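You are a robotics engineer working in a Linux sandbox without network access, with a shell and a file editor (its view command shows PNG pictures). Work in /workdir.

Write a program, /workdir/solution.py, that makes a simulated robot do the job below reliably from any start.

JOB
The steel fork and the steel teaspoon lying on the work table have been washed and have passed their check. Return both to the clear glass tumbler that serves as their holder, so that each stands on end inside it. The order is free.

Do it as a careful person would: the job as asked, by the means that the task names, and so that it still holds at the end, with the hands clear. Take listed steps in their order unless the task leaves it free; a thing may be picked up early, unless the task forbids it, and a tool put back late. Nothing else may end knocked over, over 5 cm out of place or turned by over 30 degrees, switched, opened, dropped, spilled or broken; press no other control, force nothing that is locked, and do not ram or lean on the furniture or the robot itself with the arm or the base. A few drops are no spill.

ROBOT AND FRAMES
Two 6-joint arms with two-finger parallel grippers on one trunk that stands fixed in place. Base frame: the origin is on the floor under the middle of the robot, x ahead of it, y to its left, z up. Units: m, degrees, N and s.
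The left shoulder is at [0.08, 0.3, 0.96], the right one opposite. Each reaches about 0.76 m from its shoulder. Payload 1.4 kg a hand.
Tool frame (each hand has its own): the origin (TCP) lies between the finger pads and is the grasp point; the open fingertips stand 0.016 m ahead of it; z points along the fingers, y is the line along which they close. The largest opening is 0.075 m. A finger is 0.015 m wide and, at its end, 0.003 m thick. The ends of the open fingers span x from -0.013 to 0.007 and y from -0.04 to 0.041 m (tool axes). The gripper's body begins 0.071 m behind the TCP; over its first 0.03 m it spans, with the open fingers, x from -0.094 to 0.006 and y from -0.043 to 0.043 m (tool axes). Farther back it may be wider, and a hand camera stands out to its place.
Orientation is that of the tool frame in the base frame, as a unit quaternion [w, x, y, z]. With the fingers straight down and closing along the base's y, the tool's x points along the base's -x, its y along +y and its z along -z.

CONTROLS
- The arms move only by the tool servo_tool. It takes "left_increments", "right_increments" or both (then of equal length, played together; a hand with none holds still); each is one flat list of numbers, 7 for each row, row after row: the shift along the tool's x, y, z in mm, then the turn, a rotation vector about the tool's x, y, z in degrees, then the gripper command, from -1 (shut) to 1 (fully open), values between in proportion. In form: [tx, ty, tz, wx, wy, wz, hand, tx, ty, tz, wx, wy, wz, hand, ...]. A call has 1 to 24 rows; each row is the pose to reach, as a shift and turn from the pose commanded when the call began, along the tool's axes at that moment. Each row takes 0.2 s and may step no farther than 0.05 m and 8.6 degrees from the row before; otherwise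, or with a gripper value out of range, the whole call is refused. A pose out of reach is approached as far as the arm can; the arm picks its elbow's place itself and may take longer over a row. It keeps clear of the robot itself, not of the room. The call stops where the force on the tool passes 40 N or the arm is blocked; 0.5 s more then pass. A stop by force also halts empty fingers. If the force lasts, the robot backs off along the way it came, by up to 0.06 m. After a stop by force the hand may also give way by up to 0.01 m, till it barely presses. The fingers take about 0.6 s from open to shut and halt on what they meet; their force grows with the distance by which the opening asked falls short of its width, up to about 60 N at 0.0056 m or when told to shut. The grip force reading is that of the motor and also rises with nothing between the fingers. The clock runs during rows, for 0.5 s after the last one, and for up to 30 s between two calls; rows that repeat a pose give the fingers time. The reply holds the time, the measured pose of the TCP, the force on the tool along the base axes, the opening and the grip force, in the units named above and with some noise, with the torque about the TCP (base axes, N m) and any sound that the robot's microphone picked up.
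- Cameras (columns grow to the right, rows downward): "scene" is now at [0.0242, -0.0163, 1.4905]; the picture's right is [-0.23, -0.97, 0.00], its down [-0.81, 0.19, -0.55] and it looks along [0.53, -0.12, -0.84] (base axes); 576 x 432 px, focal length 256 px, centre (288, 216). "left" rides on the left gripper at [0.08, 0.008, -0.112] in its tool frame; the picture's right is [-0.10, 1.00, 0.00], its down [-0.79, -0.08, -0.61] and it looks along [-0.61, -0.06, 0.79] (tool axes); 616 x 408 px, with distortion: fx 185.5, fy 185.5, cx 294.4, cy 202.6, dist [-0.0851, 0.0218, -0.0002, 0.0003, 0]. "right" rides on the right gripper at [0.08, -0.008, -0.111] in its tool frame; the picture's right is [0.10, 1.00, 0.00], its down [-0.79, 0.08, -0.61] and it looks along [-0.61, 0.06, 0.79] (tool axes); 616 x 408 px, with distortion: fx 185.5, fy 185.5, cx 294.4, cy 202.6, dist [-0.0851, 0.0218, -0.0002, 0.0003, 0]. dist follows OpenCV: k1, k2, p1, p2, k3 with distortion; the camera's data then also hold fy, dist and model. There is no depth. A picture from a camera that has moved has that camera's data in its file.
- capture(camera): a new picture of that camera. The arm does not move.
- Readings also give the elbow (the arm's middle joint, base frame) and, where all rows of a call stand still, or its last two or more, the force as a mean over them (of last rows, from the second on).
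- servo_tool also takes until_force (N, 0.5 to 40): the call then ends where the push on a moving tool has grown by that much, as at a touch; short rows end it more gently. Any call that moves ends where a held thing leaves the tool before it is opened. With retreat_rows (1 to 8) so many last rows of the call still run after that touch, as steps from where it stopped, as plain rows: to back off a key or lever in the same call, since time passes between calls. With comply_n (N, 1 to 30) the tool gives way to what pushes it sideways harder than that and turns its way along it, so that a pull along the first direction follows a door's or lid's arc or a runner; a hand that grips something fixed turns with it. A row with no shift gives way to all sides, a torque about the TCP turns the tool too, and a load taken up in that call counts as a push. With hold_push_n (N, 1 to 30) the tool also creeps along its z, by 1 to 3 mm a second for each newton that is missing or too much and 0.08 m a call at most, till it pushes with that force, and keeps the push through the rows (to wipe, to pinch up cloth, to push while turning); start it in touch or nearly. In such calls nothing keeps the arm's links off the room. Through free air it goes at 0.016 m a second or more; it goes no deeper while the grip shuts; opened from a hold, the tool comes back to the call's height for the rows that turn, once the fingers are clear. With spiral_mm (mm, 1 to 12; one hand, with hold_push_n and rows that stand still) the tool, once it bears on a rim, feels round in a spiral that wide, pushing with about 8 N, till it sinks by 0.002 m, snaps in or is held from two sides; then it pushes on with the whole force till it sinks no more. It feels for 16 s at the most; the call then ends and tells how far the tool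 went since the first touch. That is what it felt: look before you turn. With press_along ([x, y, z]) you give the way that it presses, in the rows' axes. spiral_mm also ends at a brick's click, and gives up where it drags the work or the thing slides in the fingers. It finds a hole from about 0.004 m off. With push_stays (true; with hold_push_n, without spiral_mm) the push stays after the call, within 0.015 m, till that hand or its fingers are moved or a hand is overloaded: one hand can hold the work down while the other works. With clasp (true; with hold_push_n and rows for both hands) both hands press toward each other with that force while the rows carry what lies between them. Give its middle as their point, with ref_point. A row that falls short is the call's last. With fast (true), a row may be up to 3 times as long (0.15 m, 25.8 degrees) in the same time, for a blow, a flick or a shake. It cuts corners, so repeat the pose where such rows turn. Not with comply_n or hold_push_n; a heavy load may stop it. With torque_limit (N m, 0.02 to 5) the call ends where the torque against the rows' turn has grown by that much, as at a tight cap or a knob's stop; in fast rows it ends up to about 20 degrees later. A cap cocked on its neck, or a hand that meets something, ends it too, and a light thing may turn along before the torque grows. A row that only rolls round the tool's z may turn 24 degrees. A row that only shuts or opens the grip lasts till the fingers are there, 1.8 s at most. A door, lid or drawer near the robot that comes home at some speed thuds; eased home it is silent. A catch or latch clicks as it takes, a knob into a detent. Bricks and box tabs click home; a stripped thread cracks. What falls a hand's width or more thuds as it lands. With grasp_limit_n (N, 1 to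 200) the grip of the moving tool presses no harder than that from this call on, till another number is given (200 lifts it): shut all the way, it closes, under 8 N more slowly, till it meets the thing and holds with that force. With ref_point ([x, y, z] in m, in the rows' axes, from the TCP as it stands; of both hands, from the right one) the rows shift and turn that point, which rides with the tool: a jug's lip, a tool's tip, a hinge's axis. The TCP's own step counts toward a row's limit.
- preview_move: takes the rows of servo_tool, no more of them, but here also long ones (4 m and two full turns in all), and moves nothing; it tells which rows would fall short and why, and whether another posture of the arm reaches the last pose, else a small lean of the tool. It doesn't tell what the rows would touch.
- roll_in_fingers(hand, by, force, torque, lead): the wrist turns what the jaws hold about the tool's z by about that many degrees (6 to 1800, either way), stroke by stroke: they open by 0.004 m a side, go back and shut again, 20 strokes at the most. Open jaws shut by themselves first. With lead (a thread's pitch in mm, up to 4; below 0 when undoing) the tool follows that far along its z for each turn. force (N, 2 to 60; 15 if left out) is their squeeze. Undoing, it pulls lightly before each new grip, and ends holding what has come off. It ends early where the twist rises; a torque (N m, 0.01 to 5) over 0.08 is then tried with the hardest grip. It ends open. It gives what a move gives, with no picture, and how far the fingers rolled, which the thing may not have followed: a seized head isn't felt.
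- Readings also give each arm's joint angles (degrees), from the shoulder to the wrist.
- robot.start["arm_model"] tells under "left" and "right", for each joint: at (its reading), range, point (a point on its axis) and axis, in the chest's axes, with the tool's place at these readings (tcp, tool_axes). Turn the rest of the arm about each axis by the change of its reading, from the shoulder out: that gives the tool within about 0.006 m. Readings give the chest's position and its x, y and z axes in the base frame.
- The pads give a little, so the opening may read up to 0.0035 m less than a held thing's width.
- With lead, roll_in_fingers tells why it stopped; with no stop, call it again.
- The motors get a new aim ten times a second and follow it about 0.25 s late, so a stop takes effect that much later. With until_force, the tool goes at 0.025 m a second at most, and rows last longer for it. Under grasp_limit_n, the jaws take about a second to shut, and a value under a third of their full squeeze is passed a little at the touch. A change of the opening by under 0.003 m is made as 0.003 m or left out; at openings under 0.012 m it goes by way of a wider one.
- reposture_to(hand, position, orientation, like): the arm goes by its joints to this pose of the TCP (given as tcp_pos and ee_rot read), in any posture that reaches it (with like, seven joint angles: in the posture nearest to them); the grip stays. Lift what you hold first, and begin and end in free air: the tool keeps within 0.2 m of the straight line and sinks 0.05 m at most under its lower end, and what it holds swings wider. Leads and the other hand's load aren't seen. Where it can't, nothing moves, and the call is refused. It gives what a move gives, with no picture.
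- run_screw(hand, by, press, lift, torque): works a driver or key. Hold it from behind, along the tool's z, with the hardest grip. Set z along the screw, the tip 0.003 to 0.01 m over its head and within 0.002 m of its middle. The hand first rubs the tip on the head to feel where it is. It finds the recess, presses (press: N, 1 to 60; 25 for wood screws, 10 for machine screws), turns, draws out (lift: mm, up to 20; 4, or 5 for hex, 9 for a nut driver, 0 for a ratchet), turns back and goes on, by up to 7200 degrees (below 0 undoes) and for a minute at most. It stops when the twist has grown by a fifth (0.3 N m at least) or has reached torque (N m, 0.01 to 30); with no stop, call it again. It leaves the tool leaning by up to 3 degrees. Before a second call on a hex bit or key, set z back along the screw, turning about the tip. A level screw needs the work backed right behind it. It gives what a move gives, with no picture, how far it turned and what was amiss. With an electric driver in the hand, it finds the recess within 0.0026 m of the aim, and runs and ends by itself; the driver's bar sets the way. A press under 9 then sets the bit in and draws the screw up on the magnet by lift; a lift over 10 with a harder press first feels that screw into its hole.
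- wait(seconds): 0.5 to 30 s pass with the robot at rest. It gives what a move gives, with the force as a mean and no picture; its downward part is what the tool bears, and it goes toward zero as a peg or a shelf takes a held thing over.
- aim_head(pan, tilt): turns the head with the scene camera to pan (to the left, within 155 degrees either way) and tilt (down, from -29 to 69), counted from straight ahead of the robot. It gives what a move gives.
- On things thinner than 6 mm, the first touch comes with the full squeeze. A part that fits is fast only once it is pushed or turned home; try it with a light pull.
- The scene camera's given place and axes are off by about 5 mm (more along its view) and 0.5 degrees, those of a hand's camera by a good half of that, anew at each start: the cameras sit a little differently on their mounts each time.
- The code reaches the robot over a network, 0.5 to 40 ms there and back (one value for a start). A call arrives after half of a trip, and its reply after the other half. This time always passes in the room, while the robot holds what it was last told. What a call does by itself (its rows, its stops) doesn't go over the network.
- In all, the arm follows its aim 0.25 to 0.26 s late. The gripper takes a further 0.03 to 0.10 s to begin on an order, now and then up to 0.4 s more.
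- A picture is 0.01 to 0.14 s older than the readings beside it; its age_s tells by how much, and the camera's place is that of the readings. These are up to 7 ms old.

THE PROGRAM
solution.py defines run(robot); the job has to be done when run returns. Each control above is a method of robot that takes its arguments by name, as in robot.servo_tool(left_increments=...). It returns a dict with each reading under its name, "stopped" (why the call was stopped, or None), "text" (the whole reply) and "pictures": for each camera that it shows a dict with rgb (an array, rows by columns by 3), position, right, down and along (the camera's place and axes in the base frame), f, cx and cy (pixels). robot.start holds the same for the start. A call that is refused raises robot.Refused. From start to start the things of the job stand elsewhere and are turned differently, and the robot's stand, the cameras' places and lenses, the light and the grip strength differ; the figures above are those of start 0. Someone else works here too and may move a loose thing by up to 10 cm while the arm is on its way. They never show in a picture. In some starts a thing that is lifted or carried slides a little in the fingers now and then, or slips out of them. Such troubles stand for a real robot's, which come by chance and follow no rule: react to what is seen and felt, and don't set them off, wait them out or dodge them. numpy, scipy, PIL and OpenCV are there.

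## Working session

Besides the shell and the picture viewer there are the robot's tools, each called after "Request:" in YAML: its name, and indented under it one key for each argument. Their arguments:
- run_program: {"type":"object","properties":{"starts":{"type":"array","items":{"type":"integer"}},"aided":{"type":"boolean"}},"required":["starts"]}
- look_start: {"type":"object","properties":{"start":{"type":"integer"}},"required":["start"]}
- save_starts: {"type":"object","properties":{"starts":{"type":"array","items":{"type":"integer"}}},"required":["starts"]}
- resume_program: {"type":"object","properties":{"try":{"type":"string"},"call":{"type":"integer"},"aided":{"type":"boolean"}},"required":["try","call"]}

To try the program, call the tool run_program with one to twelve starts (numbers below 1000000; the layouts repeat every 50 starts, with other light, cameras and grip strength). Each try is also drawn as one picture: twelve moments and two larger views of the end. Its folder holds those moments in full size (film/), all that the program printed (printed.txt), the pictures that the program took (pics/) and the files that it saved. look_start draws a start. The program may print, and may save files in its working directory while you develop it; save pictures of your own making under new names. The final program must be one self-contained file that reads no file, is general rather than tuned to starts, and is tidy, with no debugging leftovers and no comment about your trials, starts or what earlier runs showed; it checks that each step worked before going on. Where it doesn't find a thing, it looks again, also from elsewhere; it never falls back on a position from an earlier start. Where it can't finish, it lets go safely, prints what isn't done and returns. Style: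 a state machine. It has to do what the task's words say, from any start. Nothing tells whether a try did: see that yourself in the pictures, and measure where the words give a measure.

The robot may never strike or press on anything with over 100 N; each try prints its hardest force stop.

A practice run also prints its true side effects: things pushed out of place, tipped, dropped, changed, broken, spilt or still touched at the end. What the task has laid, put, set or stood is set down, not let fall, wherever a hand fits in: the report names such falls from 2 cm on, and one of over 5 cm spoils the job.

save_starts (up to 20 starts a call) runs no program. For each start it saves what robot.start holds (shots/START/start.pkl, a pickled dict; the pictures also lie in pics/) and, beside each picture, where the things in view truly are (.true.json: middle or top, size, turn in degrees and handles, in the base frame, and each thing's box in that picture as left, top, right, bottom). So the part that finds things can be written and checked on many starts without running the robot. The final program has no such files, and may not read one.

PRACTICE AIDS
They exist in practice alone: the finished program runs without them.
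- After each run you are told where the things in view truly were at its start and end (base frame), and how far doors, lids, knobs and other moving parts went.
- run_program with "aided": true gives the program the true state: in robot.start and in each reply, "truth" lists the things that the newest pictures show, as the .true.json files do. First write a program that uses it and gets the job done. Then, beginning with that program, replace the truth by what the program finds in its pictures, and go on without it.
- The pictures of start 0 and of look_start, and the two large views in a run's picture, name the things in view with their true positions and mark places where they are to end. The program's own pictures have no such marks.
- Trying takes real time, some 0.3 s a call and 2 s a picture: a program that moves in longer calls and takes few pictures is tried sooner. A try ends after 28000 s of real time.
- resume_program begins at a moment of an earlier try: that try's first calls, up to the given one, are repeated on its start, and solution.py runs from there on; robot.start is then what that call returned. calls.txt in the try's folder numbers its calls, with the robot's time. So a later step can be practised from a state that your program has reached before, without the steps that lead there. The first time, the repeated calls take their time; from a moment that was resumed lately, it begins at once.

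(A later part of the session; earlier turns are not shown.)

View /workdir/dev/v.png

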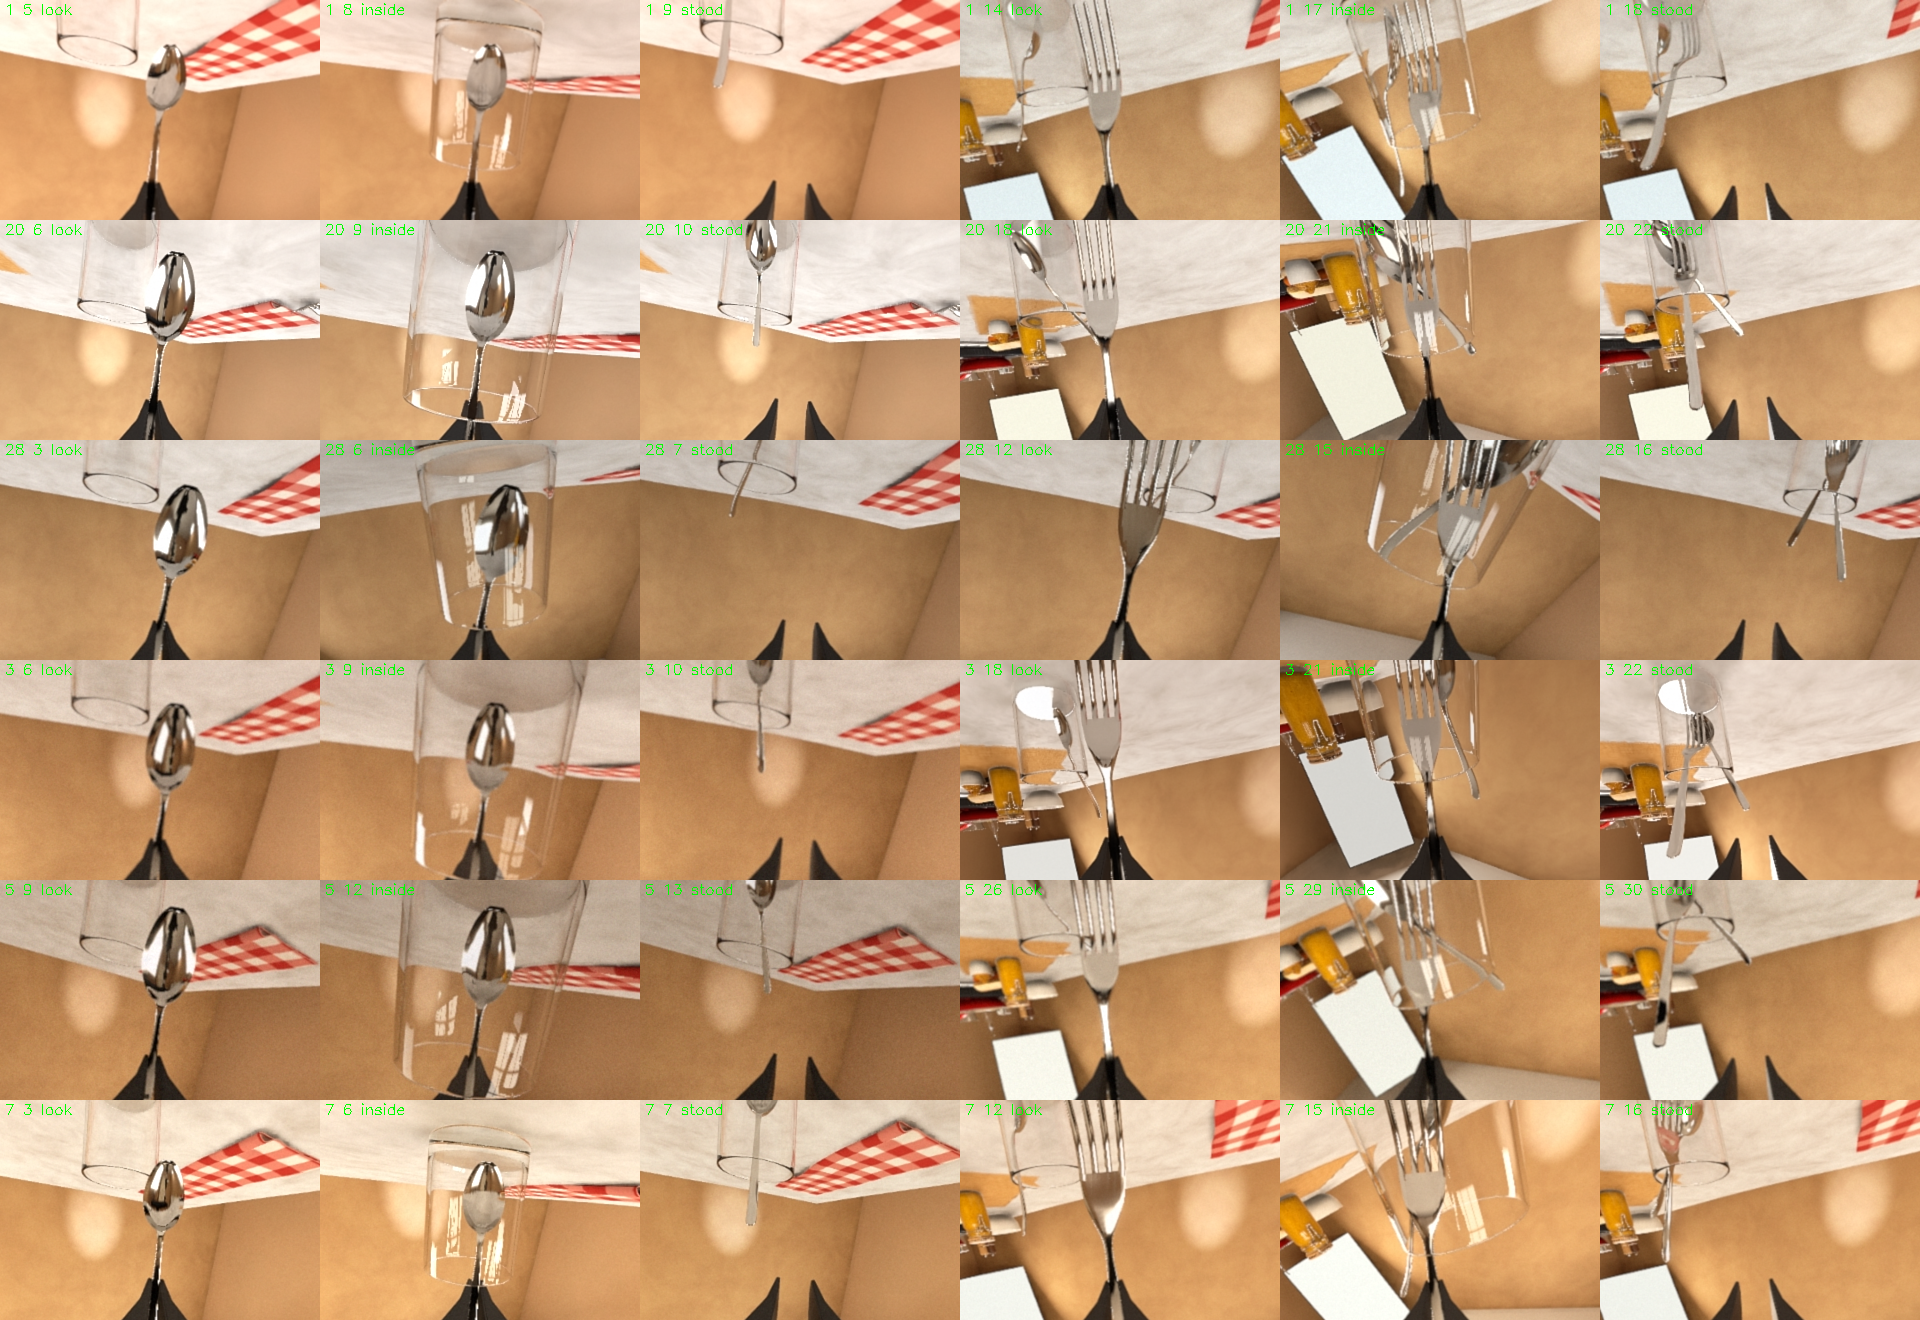

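```bash
cd /workdir && ls . src dev runs && cat src/10_head.py src/30_arm.py
```

```text
.:
dev
pics
runs
shots
solution.py
src
start0

dev:
aided_job.py
base.py
cam.py
core0.py
data.py
e1.py
e2.py
e3.py
e4.py
e5.py
e6.py
harness.py
kin.py
lib.py
m.py
mont.py
pics.py
sheet0.png
sheet1.png
sheet2.png
sheet3.png
sheet4.png
show.py
slide.py
spy.py
summ.py
t1.py
t10.py
t2.py
t3.py
t4.py
t5.py
t6.py
t7.py
t8.py
t9.py
v.png
v1.png

runs:
004_start0
005_start0
006_start0
007_start2
008_start4
009_start0
009_start18
009_start8
010_start8
011_start2
012_start35
012_start4
013_start1
013_start20
013_start28
013_start3
013_start5
013_start7

src:
10_head.py
30_arm.py
40_plan.py
"""Stand the fork and the teaspoon, heads down, in the glass tumbler.

A piece is pinched by its handle, turned upright and lowered into the glass while the head
camera and the idle hand's camera watch it.  A piece that lies so that no hand can do this
in one go is first laid down in a better place.  Lengths are in metres, angles in radians.
"""
import itertools
import math
from dataclasses import dataclass

import cv2
import numpy as np
from scipy.spatial.transform import Rotation

UP = np.array([0.0, 0.0, 1.0])
DEG = math.pi / 180

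TABLE_Z = 0.9
GLASS_FLOOR_Z = TABLE_Z + 0.012
RIM_Z = TABLE_Z + 0.092
RIM_RADIUS = 0.0385
BORE_RADIUS = 0.035


@dataclass(frozen=True)
class Shape:
    """A piece of cutlery as it lies; each station is a distance from the tip of its head."""
    name: str
    stations_mm: tuple
    widths_mm: tuple
    heights_mm: tuple
    carry_at: float     # station for carrying it level: near its balance, well off the table
    stand_at: float     # station for standing it up: keeps the fingers above the rim

    @property
    def length(self):
        return self.stations_mm[-1] / 1000

    def width(self, station):
        return np.interp(station * 1000, self.stations_mm, self.widths_mm) / 1000

    def height(self, station):
        return np.interp(station * 1000, self.stations_mm, self.heights_mm) / 1000

    def points(self, station, across=0.0):
        """Points in its own frame: origin on the table under its middle, x to the head."""
        station, across = np.broadcast_arrays(station, across)
        return np.stack([self.length / 2 - station, across, self.height(station)], -1)

    def outline(self, count=21):
        """Left edge, spine and right edge at evenly spaced stations: (count, 3, 3)."""
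        station = np.linspace(0, self.length, count)[:, None]
        return self.points(station, self.width(station) / 2 * [1, 0, -1])


SPOON = Shape("teaspoon",
              (0, 5, 12, 25, 35, 45, 51, 60, 90, 107, 120, 133, 140),
              (6, 16, 24, 29, 26, 13, 5, 4.5, 6.5, 7.5, 8, 8.5, 6),
              (10, 10, 10, 10, 11, 12, 12.5, 11.5, 6.3, 3.2, 1.6, 2, 3),
              carry_at=0.078, stand_at=0.094)
FORK = Shape("fork",
             (0, 15, 33, 45, 52, 60, 70, 80, 100, 120, 140, 170, 195),
             (22, 22, 23, 24, 25, 22, 13, 6, 6.5, 8, 9, 11, 9),
             (21, 9.5, 1.5, 3.5, 5.5, 8.3, 11.6, 12, 9.7, 7.3, 4.3, 1.7, 2.5),
             carry_at=0.102, stand_at=0.126)


class Setback(Exception):
    """A step did not work out as planned."""


# ---------------------------------------------------------------- geometry

def unit(v):
    v = np.asarray(v, float)
    return v / np.linalg.norm(v, axis=-1, keepdims=True)


def turn(vector):
    """Rotation matrices from rotation vectors, for any leading shape."""
    vector = np.asarray(vector, float)
    return Rotation.from_rotvec(vector.reshape(-1, 3)).as_matrix().reshape(vector.shape + (3,))


def turn_about(axis, angle):
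    return turn(np.asarray(angle, float)[..., None] * np.eye(3)["xyz".index(axis)])


def rotation_vector(matrix):
    return Rotation.from_matrix(matrix).as_rotvec()


def level(azimuth):
    """The horizontal unit vector of this azimuth."""
    azimuth = np.asarray(azimuth, float)
    return np.stack([np.cos(azimuth), np.sin(azimuth), 0 * azimuth], -1)


def azimuth_of(v):
    return np.arctan2(v[..., 1], v[..., 0])


def flat_distance(a, b):
    return np.hypot(a[..., 0] - b[..., 0], a[..., 1] - b[..., 1])


def grid(*axes):
    """All combinations of the values, as one flat array for each axis."""
    return [a.ravel() for a in np.meshgrid(*axes, indexing="ij")]


def spread(half_range, step):
    count = round(half_range / step)
    return np.arange(-count, count + 1) * step


@dataclass
class Pose:
    """A frame, or an array of frames."""
    p: np.ndarray
    R: np.ndarray

    def __getitem__(self, index):
        return Pose(self.p[index], self.R[index])

    def __matmul__(self, other):
        return Pose(self.p + (self.R @ other.p[..., None])[..., 0], self.R @ other.R)

    def inverse(self):
        back = np.swapaxes(self.R, -1, -2)
        return Pose(-(back @ self.p[..., None])[..., 0], back)

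    def place(self, points):
        """Points (n, 3) of this frame in the outer frame: (..., n, 3)."""
        return self.p[..., None, :] + points @ np.swapaxes(self.R, -1, -2)

    def moved(self, shift):
        return Pose(self.p + shift, self.R)


def lying(x, y, heading):
    """The frame of a piece that lies on the table."""
    x, y, heading = np.broadcast_arrays(x, y, heading)
    return Pose(np.stack([x, y, np.full(x.shape, TABLE_Z)], -1), turn_about("z", heading))


def aimed(azimuth, pitch, roll=0.0):
    """Tool axes that point along an azimuth, pitched down, with the hand's camera below."""
    return (turn_about("z", azimuth) @ turn_about("y", math.pi / 2 + np.asarray(pitch))
            @ turn_about("z", roll))


# ---------------------------------------------------------------- arms

SHOULDER_OFFSET, UPPER_ARM, FOREARM, WRIST_LINK = 0.02, 0.264, 0.2523, 0.074
FOREARM_BEND = math.atan2(0.06, 0.245)
TCP_FROM_WRIST = np.array([0.044, 0.0, 0.166])
JOINT_LOW = np.array([-140, -86, 15, -86.5, -84, -116]) * DEG
JOINT_HIGH = np.array([140, 116, 170, 86.5, 84, 116]) * DEG
FULL_OPENING = 0.075
FINGER_REACH = 0.016
FINGER_HALF_WIDTH = 0.007
CAMERA_IN_TOOL = np.array([0.08, 0.0, -0.112])

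# Spheres (x, y, z, radius) in the tool frame that cover the hand, from the fingertips back.
HAND_SPHERES = np.array(
    [(x, side * y, z, radius) for x, y, z, radius in
     [(0.0, 0.015, 0.009, 0.007), (-0.003, 0.022, -0.02, 0.01), (-0.035, 0.02, -0.025, 0.012),
      (-0.005, 0.04, -0.05, 0.013), (-0.08, 0.035, -0.068, 0.014)] for side in (1, -1)]
    + [(-0.044, 0, -0.07, 0.04), (-0.044, 0, -0.12, 0.042), (-0.044, 0, -0.175, 0.05),
       (-0.044, 0, -0.24, 0.05), (0.04, 0, -0.117, 0.01), (0.085, 0, -0.118, 0.018)])
FINGERTIPS = 2


class Hand:
    """One arm: its kinematics, its readings and its moves.

    Joints are counted alike for both arms: yaw, shoulder, elbow, wrist pitch, swing, roll.
    """

    def __init__(self, robot, name):
        self.robot = robot
        self.name = name
        self.side = 1 if name == "left" else -1
        self.base = np.array([0.06, 0.3 * self.side, 0.96])
        self.parked = np.array([50 * self.side, -25, 110, 50, 0, 0]) * DEG
        self.reading = robot.start
        self.commanded = self.pose
        self.opening = FULL_OPENING

    @property
    def pose(self):
        w, x, y, z = self.reading[self.name + "_ee_rot"]
        return Pose(np.array(self.reading[self.name + "_tcp_pos"], float),
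                    Rotation.from_quat([x, y, z, w]).as_matrix())

    @property
    def gap(self):
        return self.reading[self.name + "_width"]

    def forward(self, joints):
        yaw, shoulder, elbow, pitch, swing, roll = np.moveaxis(joints, -1, 0)

        def link(angle):
            return np.sin(angle)[..., None] * level(yaw) + np.cos(angle)[..., None] * UP

        total = shoulder + elbow + pitch
        wrist = (self.base + SHOULDER_OFFSET * level(yaw) + UPPER_ARM * link(shoulder)
                 + FOREARM * link(shoulder + elbow - FOREARM_BEND) + WRIST_LINK * link(total))
        axes = (turn_about("z", yaw) @ turn_about("y", total) @ turn_about("x", -swing)
                @ turn_about("z", roll))
        return Pose(wrist + axes @ TCP_FROM_WRIST, axes)

    def joints_for(self, pose):
        """The elbow-up joints for poses, and how far each pose is inside the arm's limits."""
        wrist = pose.p - pose.R @ TCP_FROM_WRIST - self.base
        yaw = azimuth_of(wrist)
        out, x, z = level(yaw), pose.R[..., 0], pose.R[..., 2]
        swing = np.arcsin(np.clip(np.cross(out, z)[..., 2], -1, 1))
        total = np.arctan2((z * out).sum(-1), z[..., 2])
        ahead = (wrist * out).sum(-1) - SHOULDER_OFFSET - WRIST_LINK * np.sin(total)
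        above = wrist[..., 2] - WRIST_LINK * np.cos(total)
        span = np.hypot(ahead, above)
        fold = np.arccos(np.clip((span ** 2 - UPPER_ARM ** 2 - FOREARM ** 2)
                                 / (2 * UPPER_ARM * FOREARM), -1, 1))
        shoulder = np.arctan2(ahead, above) - np.arctan2(FOREARM * np.sin(fold),
                                                         UPPER_ARM + FOREARM * np.cos(fold))
        elbow = fold + FOREARM_BEND
        pitch = (total - shoulder - elbow + math.pi) % math.tau - math.pi
        unrolled = np.cos(total)[..., None] * out - np.sin(total)[..., None] * UP
        roll = np.arctan2((x * np.cross(z, unrolled)).sum(-1), (x * unrolled).sum(-1))
        joints = np.stack([yaw, shoulder, elbow, pitch, swing, roll], -1)
        to_stops = np.minimum(joints - JOINT_LOW, JOINT_HIGH - joints).min(-1)
        return joints, np.minimum(UPPER_ARM + FOREARM - span, 0.12 * to_stops)

    def spare_reach(self, pose):
        return self.joints_for(pose)[1]

    def play(self, poses, **options):
        """Command the poses, one a row.  Returns why the robot stopped, if it did."""
        grip = 2 * self.opening / FULL_OPENING - 1
        for first in range(0, len(poses), 24):
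            rows, batch = [], poses[first:first + 24]
            for pose in batch:
                step = self.commanded.inverse() @ pose
                rows += [*(1000 * step.p), *(rotation_vector(step.R) / DEG), grip]
            self.reading = self.robot.servo_tool(
                **{self.name + "_increments": [float(v) for v in rows]}, **options)
            if self.reading["stopped"]:
                self.commanded = self.pose
                return self.reading["stopped"]
            fell_short = any("out of reach" in key for key in self.reading)
            self.commanded = self.pose if fell_short else batch[-1]
        return None

    def glide(self, goal, pace=0.012, **options):
        """Move in a straight line, by `pace` a row."""
        start = self.commanded
        twist = rotation_vector(start.R.T @ goal.R)
        rows = math.ceil(max(np.linalg.norm(goal.p - start.p) / pace,
                             np.linalg.norm(twist) / (4 * DEG), 1))
        return self.play([Pose(start.p + t * (goal.p - start.p), start.R @ turn(t * twist))
                          for t in np.arange(1, rows + 1) / rows], **options)

    def settle(self, goal, tolerance=0.0025):
        """Glide to a pose and make up for the distance by which the soft joints miss it."""
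        stopped = self.glide(goal)
        for _ in range(3):
            miss = goal.p - self.pose.p
            aim = self.commanded.moved(miss)
            if (stopped or np.linalg.norm(miss) < tolerance or self.spare_reach(aim) < 0
                    or np.linalg.norm(aim.p - goal.p) > 0.015):
                break
            stopped = self.glide(aim)
        return stopped

    def follow(self, joint_path):
        """Move along a finely sampled path of joints, starting and ending gently."""
        path = self.forward(joint_path)
        twists = rotation_vector(np.swapaxes(path.R[:-1], 1, 2) @ path.R[1:])
        effort = np.maximum(np.linalg.norm(np.diff(path.p, axis=0), axis=1) / 0.03,
                            np.linalg.norm(twists, axis=1) / (6 * DEG))
        effort = np.r_[0, np.cumsum(effort)]
        speeds = np.ones(math.ceil(effort[-1]) + 1)
        speeds[[0, -1]] = 0.5
        marks = np.interp(np.cumsum(speeds) / speeds.sum() * effort[-1], effort,
                          np.arange(len(effort)))
        joints = np.stack([np.interp(marks, np.arange(len(effort)), column)
                           for column in joint_path.T], -1)
        return self.play([self.forward(row) for row in joints])

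    def touch_down(self, pose, push):
        """Sink on a pose and past it till the table holds the hand `push` above its aim."""
        if self.glide(pose.moved(0.004 * UP), pace=0.008):
            return False
        stalled = 0.0
        for _ in range(9):
            before = self.pose.p[2]
            if self.glide(self.commanded.moved(-0.004 * UP)):
                return False
            sunk = before - self.pose.p[2]
            stalled = stalled + 0.004 - sunk if sunk < 0.003 else 0.0
            lag = self.pose.p[2] - self.commanded.p[2]
            if stalled > 0.003 and lag > push:
                return True
        return False

    def set_opening(self, opening, rows=4, sink=0.0, **options):
        self.opening = opening
        return self.play([self.commanded.moved(-sink * min(1, row / 2) * UP)
                          for row in range(1, rows + 1)], **options)
```

```bash
cd /workdir && cat src/40_plan.py dev/aided_job.py
```

```text
# ---------------------------------------------------------------- planning

HOVER = 0.032           # height over a grasp from which the hand looks, and to which it lifts
GRASP_OPENING = 0.03
RIM_GAP = 0.03          # height of the hanging head over the rim while it is aimed
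SIGHT_DISTANCE = 0.235   # of the hand's camera from the rim when it takes its bearings
EXTRA_MOVE_COST = 3.0


@dataclass
class Obstacles:
    """What a hand has to keep off: the table, the glass and some spheres (x, y, z, radius)."""
    glass: np.ndarray
    spheres: np.ndarray

    def off_things(self, points, radii):
        out = flat_distance(points, self.glass) - RIM_RADIUS - 0.002
        up = points[..., 2] - RIM_Z
        gap = np.where((out > 0) & (up > 0), np.hypot(out, up), np.maximum(out, up))
        for sphere in self.spheres:
            gap = np.minimum(gap, np.linalg.norm(points - sphere[:3], axis=-1) - sphere[3])
        return (gap - radii).min(-1)

    @staticmethod
    def off_table(points, radii):
        return (points[..., 2] - TABLE_Z - radii).min(-1)


def spheres_around(points, radius):
    return np.c_[points, np.broadcast_to(radius, len(points))]


def find_path(hand, goal_joints, obstacles, load=None):
    """The shortest of a family of arched joint paths that keeps clear; None if none does."""
    body = HAND_SPHERES if load is None else np.r_[HAND_SPHERES, load]
    start = hand.joints_for(hand.commanded)[0]
    arches = np.zeros((140, 6))
    arches[:, 1:4] = np.transpose(grid([0, -4, -8, -14, -22, -32, -45], [0, -12, 12, -25, 25],
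                                       [0, -15, 15, -35])) * DEG

    def paths(arch, count):
        t = np.linspace(0, 1, count)[:, None]
        joints = start + (goal_joints - start) * t * t * (3 - 2 * t)
        return np.clip(joints + arch[..., None, :] * np.sin(math.pi * t),
                       np.minimum(JOINT_LOW, start), np.maximum(JOINT_HIGH, start))

    poses = hand.forward(paths(arches, 40))
    points = poses.place(body[:, :3])
    travelled = np.linalg.norm(np.diff(points, axis=1), axis=-1).mean(-1).cumsum(-1)
    travelled = np.pad(travelled, ((0, 0), (1, 0)))
    cost, blocked = travelled[:, -1].copy(), False
    for gap, margin in ((obstacles.off_table(points, body[:, 3]), 0.035),
                        (obstacles.off_things(points, body[:, 3]), 0.04)):
        wanted = np.minimum(margin, np.minimum(
            gap[:, :1] + 0.2 * travelled, gap[:, -1:] + 0.2 * (travelled[:, -1:] - travelled)))
        lack = (wanted - gap).max(-1)
        cost += 30 * np.maximum(lack, 0)
        blocked = blocked | (lack > 0.022)
    if blocked.all():
        return None
    return paths(arches[np.argmin(np.where(blocked, np.inf, cost))], 200)


@dataclass
class Grasp:
    """A pinch across the handle.

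    `tool` is the tool's pose in the piece's frame with the fingertips on the table.
    """
    hand: Hand
    station: float
    tool: Pose
    awkwardness: float

    @classmethod
    def of(cls, hand, shape, station, tilt, bank, camera_side=1):
        """Tilt turns the fingers to the camera's side; bank turns them round the handle."""
        axes = (np.diag([camera_side, -camera_side, -1.0]) @ turn_about("x", bank)
                @ turn_about("y", tilt))
        depth = (shape.height(station) - FINGER_HALF_WIDTH * abs(axes[2, 0])) / -axes[2, 2]
        tcp = shape.points(station) + (depth - FINGER_REACH) * axes[:, 2]
        awkwardness = (bank / (18 * DEG)) ** 2 + (tilt / (35 * DEG)) ** 2 + 0.2 * (camera_side < 0)
        return cls(hand, station, Pose(tcp, axes), awkwardness)

    @property
    def open_dip(self):
        """How much lower than when shut the lower of the open fingertips reaches."""
        return abs(self.tool.R[2, 1]) * (GRASP_OPENING - 0.006) / 2

    def cost(self, places, obstacles, margin):
        """The cost of this grasp for each place of the piece; infinite where it cannot be."""
        poses = places @ self.tool
        spare = np.minimum(self.hand.spare_reach(poses),
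                           self.hand.spare_reach(poses.moved(HOVER * UP)))
        cost = np.full(len(spare), np.inf)
        near = spare > margin
        points = poses[near].place(HAND_SPHERES[:, :3])
        room = obstacles.off_things(points, HAND_SPHERES[:, 3])
        over = obstacles.off_table(points[:, FINGERTIPS:], HAND_SPHERES[FINGERTIPS:, 3])
        cost[near] = np.where(
            (room > 0.004 + margin) & (over > 0.005),
            self.awkwardness + np.exp(-spare[near] / 0.006) + 4 * np.exp(-room / 0.012), np.inf)
        return cost


@dataclass
class Hold:
    """A piece in a hand: its frame in the tool's, and how far the fingertips are off their
    reading (the wrist sags under the hand's weight)."""
    hand: Hand
    shape: Shape
    station: float
    piece: Pose
    sag: np.ndarray

    def spheres(self):
        station = np.linspace(0, self.shape.length, 9)
        return spheres_around(self.piece.place(self.shape.points(station)),
                              self.shape.width(station) / 3)

    def hand_points(self):
        share = 1 + (HAND_SPHERES[:, 2:3] - FINGER_REACH) / 0.256
        return HAND_SPHERES[:, :3] + share * self.sag

    def tool_for(self, tip, axes):
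        """The tool pose with these axes that puts the tip of the head there."""
        return Pose(tip - axes @ self.piece.place(self.shape.points([0.0]))[0], axes)


@dataclass
class Insertion:
    """The tool's poses with the head over the glass, and with the piece standing in it."""
    above: Pose
    inside: Pose
    cost: float


def plan_insertion(hold, glass, standing):
    """How to stand a held piece so that it nearly leans on the rim; None if out of reach."""
    hand, outline = hold.hand, hold.piece.place(hold.shape.outline().reshape(-1, 3))
    azimuth = azimuth_of(glass - hand.base)
    pitch, roll, ahead, aside = grid(np.arange(-18, 50, 3) * DEG, spread(21, 7) * DEG,
                                     spread(0.018, 0.0045), spread(0.0135, 0.0045))
    tips = (np.r_[glass[:2], GLASS_FLOOR_Z + 0.002] + ahead[:, None] * level(azimuth)
            + aside[:, None] * level(azimuth + math.pi / 2))
    poses = hold.tool_for(tips, aimed(azimuth, pitch, roll))

    hand_points = poses.place(hold.hand_points())
    lowest = hand_points[..., 2] - HAND_SPHERES[:, 3]
    drop = np.maximum.reduce([RIM_Z + 0.008 - lowest[:, :4].min(-1),
                              TABLE_Z + 0.016 - lowest.min(-1), 0 * pitch])
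    poses = poses.moved(drop[:, None] * UP)
    points = poses.place(outline)
    to_wall = BORE_RADIUS - flat_distance(points, glass)
    head_room = np.where(points[..., 2] < RIM_Z - 0.035, to_wall, 1).min(-1)
    rim_room = np.where(points[..., 2] < RIM_Z + 0.004, to_wall, 1).min(-1)
    pinch = poses.place(hold.piece.place(hold.shape.points([hold.station])))[:, 0]
    lean = np.arccos(unit(pinch - points[:, 1])[:, 2])
    spare = hand.spare_reach(poses)
    cost = ((drop / 0.006) ** 2 + 3 * np.exp(-head_room / 0.005) + ((rim_room - 0.007) / 0.008) ** 2
            + ((lean - 18 * DEG) / (16 * DEG)) ** 2 + 0.3 * (roll / (21 * DEG)) ** 2
            + 2 * np.exp(-spare / 0.004))
    for other in standing:
        swept = points[:, :outline.shape[0] * 2 // 3]
        apart = np.hypot(flat_distance(swept[:, :, None], other),
                         np.maximum(swept[:, :, None, 2] - other[:, 2], 0)).min((1, 2))
        cost += 4 * np.exp(-apart / 0.007)
    cost[(drop > 0.018) | (head_room < 0.005) | (rim_room < 0.003) | (spare < 0.001)] = np.inf

    for best in np.argsort(cost)[:400]:
        if cost[best] == np.inf:
            break
        inside = poses[best]
        head = points[best, :15].mean(0)
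        for relief in np.arange(0, 25, 4) * DEG:
            axes = aimed(azimuth, pitch[best] - relief, roll[best])
            above = Pose(head - axes @ outline[:15].mean(0), axes)
            above = above.moved((RIM_Z + RIM_GAP - above.place(outline)[:, 2].min()) * UP)
            if hand.spare_reach(above) > 0.003:
                return Insertion(above, inside, cost[best] + relief / (20 * DEG))
    return None


def stand_grasps(hand, shape, glass, standing):
    """Grasps from which this hand can stand the piece in the glass, with that step's cost."""
    for tilt in np.array([-5, 3, 11, 19, 26]) * DEG:
        grasps = [Grasp.of(hand, shape, shape.stand_at, tilt, bank * DEG) for bank in (0, -8, 8)]
        hold = Hold(hand, shape, shape.stand_at, grasps[0].tool.inverse(), np.zeros(3))
        insertion = plan_insertion(hold, glass, standing)
        if insertion:
            yield from ((grasp, insertion.cost) for grasp in grasps)


def plan_grasp(hands, shape, place, lay_places, obstacles, standing):
    """The next grasp on the cheapest way to the glass, by up to two moves on the table.

    Returns the grasp and the place at which to lay the piece (None: stand it in the glass).
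    """
    finals = [entry for hand in hands
              for entry in stand_grasps(hand, shape, obstacles.glass, standing)]
    if not finals:
        raise Setback("the glass is out of reach")
    here = place[None]
    direct = [grasp.cost(here, obstacles, 0.001)[0] + rest for grasp, rest in finals]
    best_cost, best = min(direct), (finals[int(np.argmin(direct))][0], None)
    if best_cost < min(rest for _, rest in finals) + EXTRA_MOVE_COST:
        return best

    carries = [Grasp.of(hand, shape, shape.carry_at, tilt * DEG, bank * DEG, side)
               for hand, side, tilt, bank in itertools.product(
                   hands, (1, -1), (-40, -30, -20, -10, 0, 12, 24), spread(40, 10))]
    laying = np.array([grasp.cost(lay_places, obstacles, 0.002) for grasp in carries])
    to_go = np.min([grasp.cost(lay_places, obstacles, 0.007) + rest for grasp, rest in finals], 0)
    onward = (laying + to_go).min(1, keepdims=True, initial=np.inf)
    to_go = np.minimum(to_go, (laying + onward).min(0) + EXTRA_MOVE_COST + 0.5)
    twist = np.abs(azimuth_of(lay_places.R[:, :, 0] @ place.R))
    to_go += 2 * flat_distance(lay_places.p, place.p) + 0.15 * twist
    for grasp, costs in zip(carries, laying + to_go):
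        cost = grasp.cost(here, obstacles, 0.001)[0] + costs.min(initial=np.inf) + EXTRA_MOVE_COST
        if cost < best_cost:
            best_cost, best = cost, (grasp, lay_places[np.argmin(costs)])
    if best_cost == np.inf:
        raise Setback(f"no hand can get at the {shape.name}")
    return best


def plan_lookout(hold, glass, insertion, side):
    """A pose short of the glass from which the hand's camera sees the rim beside the piece."""
    azimuth = azimuth_of(insertion.above.R[:, 2])
    pitch = np.clip(-math.asin(insertion.above.R[2, 2]), 16 * DEG, 28 * DEG)
    axes = aimed(azimuth, pitch)
    eye = (np.r_[glass[:2], RIM_Z] - SIGHT_DISTANCE * axes[:, 2] + 0.055 * side * axes[:, 1])
    return Pose(eye - axes @ CAMERA_IN_TOOL, axes)
import pickle, time
np.set_printoptions(precision=4,suppress=True,linewidth=200)
class Spy:
    def __init__(s,robot):
        s.r=robot; s.start=robot.start; s.Refused=robot.Refused; s.log=[('start',{},robot.start)]; s.truth={}; s.note(robot.start); s.f=open('calls_log.txt','w'); s.n=0
    def note(s,r):
        for t in r.get('truth',[]):
            if 'centre' in t: s.truth[t['name']]=t
            elif t['name']=='tumbler': s.truth['floor']=t
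    def __getattr__(s,k):
        def f(**kw):
            r=getattr(s.r,k)(**kw); s.note(r); s.n+=1; s.log.append((k,kw,r))
            h='left' if 'left_increments' in kw else 'right'
            if k=='servo_tool': print(s.n,h,len(kw[h+'_increments'])//7,r['time'],r[h+'_tcp_pos'],r[h+'_wrist_force'],r[h+'_width'],r[h+'_finger_force'],r['stopped'],[(a,b) for a,b in r.items() if 'reach' in a or 'heard' in a],[(n[0],t['centre'],t['yaw'],t['tilt'],t['foot_top_z']) for n,t in s.truth.items() if n in('fork','teaspoon')],s.truth.get('floor',{}).get('top'),file=s.f,flush=True)
            else: print(s.n,k,kw,file=s.f,flush=True)
            if k=='servo_tool' and (r['stopped'] or 'heard' in r or any('reach' in a for a in r)): print('   !!',s.n,r['stopped'],r.get('heard'),[b for a,b in r.items() if 'reach' in a])
            return r
        return f
def run(robot):
    robot=Spy(robot)
    try: job(robot)
    finally: pickle.dump(robot.log,open('log.pkl','wb'))
def job(robot):
    hands=[Hand(robot,'left'),Hand(robot,'right')]; T=robot.truth
    def mark(tag,**kw): robot.log.append(('mark',dict(tag=tag,**kw),{}))
    def cap(c,tag,**kw): mark(tag,**kw); robot.capture(camera=c)
    def glass(): return np.array(T['floor']['top'])
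    def place(sh): t=T[sh.name]; return lying(t['centre'][0],t['centre'][1],t['yaw']*DEG)
    def line(sh):
        t=T[sh.name]; c=np.array(t['centre']); d=unit(c-t['handles'][0]); return c+np.linspace(.5,-.5,15)[:,None]*sh.length*d
    done=[]
    def obst(sh):
        sp=[spheres_around(line(o),0.012) for o in (SPOON,FORK) if o is not sh]
        return Obstacles(glass(),np.concatenate(sp))
    def go(h,q,sh,hold=None):
        p=find_path(h,q,obst(sh),hold.spheres() if hold else None)
        if p is None: raise Setback('no path')
        return h.follow(p)
    for h in hands:
        if h.pose.p[2]<0.97: h.glide(h.commanded.moved(np.array([-0.01,0,0.99-h.pose.p[2]])),pace=0.02)
        go(h,h.parked,None)
    robot.aim_head(pan=0,tilt=48)
    edge=T.get('cutlery drawer',T.get('utensil drawer'))['handles'][0][0]+0.02; left=T['utensil drawer']['handles'][0][1]+0.92 if 'utensil drawer' in T else 0.27
    for sh in (SPOON,FORK):
      for it in range(14):
        cap('scene','survey'); pl=place(sh); ob=obst(sh)
        x,y,hd=grid(np.arange(0.34,0.66,0.03),spread(0.39,0.03),np.arange(24)*15*DEG); LP=lying(x,y,hd)
        pts=LP.place(sh.points(np.linspace(0,sh.length,5)))
        ok=(pts[...,0]>edge+0.05).all(-1)&(pts[...,1]<left-0.05).all(-1)&~((pts[...,0]>edge+0.19)&((pts[...,1]>left-0.27)|(pts[...,1]<left-0.62))).any(-1)&(ob.off_things(pts,0)>0.04)
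        t0=time.time(); standing=[line(o) for o in done]
        g,lay=plan_grasp(hands,sh,pl,LP[ok],ob,standing); h=g.hand; o=hands[hands[0] is h]
        print(sh.name,'at',pl.p,round(azimuth_of(pl.R[:,0])/DEG),h.name,'z',g.tool.R[:,2].round(2),'side',round(g.tool.R[0,0]),'lay',None if lay is None else (lay.p,round(azimuth_of(lay.R[:,0])/DEG)),'%.1fs'%(time.time()-t0))
        h.opening=GRASP_OPENING
        go(h,h.joints_for((pl@g.tool).moved(HOVER*UP))[0],sh); cap(h.name,'hover',shape=sh.name,station=g.station)
        p2=place(sh)
        if np.linalg.norm(p2.p-pl.p)>0.01: print('  moved',p2.p-pl.p); go(h,h.parked,sh); continue
        tgt=pl@g.tool
        h.settle(tgt.moved(HOVER*UP))
        ok=h.touch_down(tgt.moved(g.open_dip*UP),0.004); zc=h.pose.p[2]-tgt.p[2]
        h.glide(h.commanded.moved((h.pose.p[2]-h.commanded.p[2]-0.0025)*UP))
        h.set_opening(0,rows=5,sink=g.open_dip,grasp_limit_n=30); w=h.gap
        st=h.glide(tgt.moved(HOVER*UP),pace=0.008); t=T[sh.name]
        print('  touch',ok,'zc %.1f'%(zc*1000),'w',w,h.gap,'tilt',t['tilt'],t['foot_top_z'])
        if st or h.gap<0.0005 or (lay is None and h.gap<0.0035):
            if not st and h.gap>0.0003: h.glide(tgt.moved(0.004*UP))
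            h.set_opening(GRASP_OPENING); h.glide(tgt.moved(HOVER*UP)); go(h,h.parked,sh); continue
        cap(h.name,'lifted',shape=sh.name,station=g.station)
        hold=Hold(h,sh,g.station,g.tool.inverse(),np.zeros(3))
        if lay is not None:
            tg=lay@g.tool; st=go(h,h.joints_for(tg.moved(HOVER*UP))[0],sh,hold)
            if not st:
                ok=h.touch_down(tg,0.006); t=T[sh.name]; print('  lay',ok,t['tilt'],t['foot_top_z'])
            h.set_opening(0.024); h.glide(tg.moved(HOVER*UP)); t=T[sh.name]; print('  laid',t['centre'],t['yaw'],t['tilt'])
            go(h,h.parked,None); continue
        standing=[]
        ins=plan_insertion(hold,glass(),standing); back=-0.13*unit((glass()-h.base)*[1,1,0]); g0=glass()
        look=plan_lookout(hold,glass(),ins,h.side*(1 if sh is FORK else -1))
        st=go(h,h.joints_for(look)[0],sh,hold)
        def offs():
            nom=(h.pose@g.tool.inverse()).place(np.array([[0,0,0.011 if sh is FORK else 0.007]]))[0]; return h.pose.R.T@(T[sh.name]['centre']-nom)
        kw=dict(shape=sh.name,hand=h.name,station=g.station,piece=(g.tool.inverse().p,g.tool.inverse().R))
        if not st:
            cap(h.name,'look',**kw); cap('scene','look',**kw); dl=offs()
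            hold=Hold(h,sh,g.station,g.tool.inverse().moved(dl),dl); ins=plan_insertion(hold,glass(),standing)
            print('  offset',(dl*1000).round(0),'cost %.2f'%ins.cost,'q',(h.joints_for(ins.inside)[0]/DEG).round(0),'glass',((glass()-g0)*1000).round(0))
            up=max(0,ins.above.p[2]-h.commanded.p[2])
            st=h.glide(Pose(h.commanded.p+up*UP,ins.above.R),pace=0.02) or h.settle(ins.above)
        if st: h.set_opening(GRASP_OPENING); go(h,h.parked,None); continue
        cap('scene','aim',**kw); print('  aim change',((offs()-dl)*1000).round(0),'glass',((glass()-g0)*1000).round(0))
        if np.linalg.norm(glass()-g0)>0.01: ins=plan_insertion(hold,glass(),standing); h.settle(ins.above); g0=glass()
        st=h.glide(ins.inside.moved(0.02*UP),pace=0.01); st=st or h.settle(ins.inside); t=T[sh.name]
        print('  inside',st,'miss',((h.pose.p-ins.inside.p)*1000).round(0),'change',((offs()-dl)*1000).round(0),'rel',((t['centre']-glass())*1000).round(0),t['tilt'],t['foot_top_z'],'glass',((glass()-g0)*1000).round(0))
        cap(h.name,'inside',**kw)
        h.set_opening(0.024); t=T[sh.name]
        h.glide(h.commanded.moved(0.015*UP+0.12*back),pace=0.008); h.glide(h.commanded.moved(0.03*UP+0.6*back))
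        h.glide(look,pace=0.02); cap(h.name,'stood',shape=sh.name)
        done.append(sh); go(h,h.parked,None); cap('scene','stood',shape=sh.name)
        for d in done:
            t=T[d.name]; print('  final',d.name,((t['centre']-glass())*1000).round(0),t['foot_top_z'],'glass',((glass()-g0)*1000).round(0),'lean',round(np.arccos(unit(line(d)[-1]-line(d)[0])[2])/DEG))
        break
```

```bash
cd /workdir && cat dev/spy.py dev/harness.py dev/pics.py dev/data.py dev/lib.py dev/t10.py
```

```text
import pickle, time
np.set_printoptions(precision=4,suppress=True,linewidth=200)
class Spy:
    def __init__(s,robot):
        s.r=robot; s.start=robot.start; s.Refused=robot.Refused; s.log=[('start',{},robot.start)]; s.truth={}; s.note(robot.start); s.f=open('calls_log.txt','w'); s.n=0
    def note(s,r):
        for t in r.get('truth',[]):
            if 'centre' in t: s.truth[t['name']]=t
            elif t['name']=='tumbler': s.truth['floor']=t
    def __getattr__(s,k):
        def f(**kw):
            r=getattr(s.r,k)(**kw); s.note(r); s.n+=1; s.log.append((k,kw,r))
            h='left' if 'left_increments' in kw else 'right'
            if k=='servo_tool': print(s.n,h,len(kw[h+'_increments'])//7,r['time'],r[h+'_tcp_pos'],r[h+'_wrist_force'],r[h+'_width'],r[h+'_finger_force'],r['stopped'],[(a,b) for a,b in r.items() if 'reach' in a or 'heard' in a],[(n[0],t['centre'],t['yaw'],t['tilt'],t['foot_top_z']) for n,t in s.truth.items() if n in('fork','teaspoon')],s.truth.get('floor',{}).get('top'),file=s.f,flush=True)
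            else: print(s.n,k,kw,file=s.f,flush=True)
            if k=='servo_tool' and (r['stopped'] or 'heard' in r or any('reach' in a for a in r)): print('   !!',s.n,r['stopped'],r.get('heard'),[b for a,b in r.items() if 'reach' in a])
            return r
        return f
def run(robot):
    robot=Spy(robot)
    try: job(robot)
    finally: pickle.dump(robot.log,open('log.pkl','wb'))
class Rig:
    def __init__(s,robot):
        s.robot=robot; s.hands=[Hand(robot,'left'),Hand(robot,'right')]; s.T=robot.truth
        for h in s.hands:
            if h.pose.p[2]<0.97: h.glide(h.commanded.moved(np.array([-0.01,0,0.99-h.pose.p[2]])),pace=0.02)
            s.go(h,h.parked,None)
        robot.aim_head(pan=0,tilt=48); robot.capture(camera='scene')
    def glass(s): return np.array(s.T['floor']['top'])
    def place(s,sh): t=s.T[sh.name]; return lying(t['centre'][0],t['centre'][1],t['yaw']*DEG)
    def line(s,sh):
        t=s.T[sh.name]; c=np.array(t['centre']); d=unit(c-t['handles'][0]); return c+np.linspace(.5,-.5,15)[:,None]*sh.length*d
    def obst(s,sh): return Obstacles(s.glass(),np.concatenate([spheres_around(s.line(o),0.012) for o in (SPOON,FORK) if o is not sh]))
    def go(s,h,q,sh,hold=None):
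        p=find_path(h,q,s.obst(sh),hold.spheres() if hold else None)
        if p is None: raise Setback('no path')
        return h.follow(p)
import pickle,glob,sys,cv2,numpy as np
def shots(run):
    L=pickle.load(open(run+'/log.pkl','rb')); out=[]; mark={}; rd=L[0][2]; truth={}
    for k,kw,r in L:
        if k=='mark': mark=kw; continue
        for t in r.get('truth',[]):
            if 'centre' in t: truth[t['name']]=t
            elif t['name']=='tumbler': truth['floor']=t
        if 'left_tcp_pos' in r: rd=r
        if k=='capture':
            c=kw['camera']; out.append(dict(mark,cam=c,pic=r['pictures'][c],rd=rd,truth=dict(truth),run=run))
    return out
if __name__=='__main__':
    sys.path.insert(0,'dev'); from mont import mont
    tags=sys.argv[1].split(','); ims=[];lb=[]
    for run in sys.argv[2:]:
        for i,s in enumerate(shots(run)):
            if s['tag'] in tags: ims.append(s['pic']['rgb'][...,::-1].copy()); lb.append(f"{run[-7:]} {i} {s['tag']} {s['cam']}")
    mont(ims[:12],'dev/v.png',3,1.0,lb)
import pickle,json,glob,numpy as np
def start_shot(s):
    st=pickle.load(open(f'/workdir/shots/{s}/start.pkl','rb'))
    t=json.load(open(glob.glob(f'/workdir/shots/{s}/pics/*scene.true.json')[0]))
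    t=t if isinstance(t,list) else t.get('things',t)
    truth={}
    for x in t:
        if 'centre' in x: truth[x['name']]=x
        elif x['name']=='tumbler': truth['floor']=x
    return dict(tag='start',cam='scene',pic=st['pictures']['scene'],rd=st,truth=truth,run=f'shot{s}')
import pickle,cv2,json,glob,os,sys,math
sys.path.insert(0,'/workdir/dev')
from kin import *
from mont import mont
exec(open('/workdir/dev/cam.py').read())
np.set_printoptions(precision=4,suppress=True,linewidth=160)
def frame(z,x):
    z=unit(z); x=np.array(x,float); x=unit(x-z*(x@z)); return np.c_[x,np.cross(z,x),z]
import sys; sys.path.insert(0,'dev')
from lib import *
from pics import shots
ims=[];lb=[]
for run in sys.argv[1:]:
    for i,s in enumerate(shots(run)):
        if s['cam']!='scene' and s['tag'] in('look','inside','stood'):
            ims.append(s['pic']['rgb'][:220,140:460,::-1].copy()); lb.append(f"{run[14:]} {i} {s['tag']}")
mont(ims[:36],'dev/v.png',6,1.0,lb)
```

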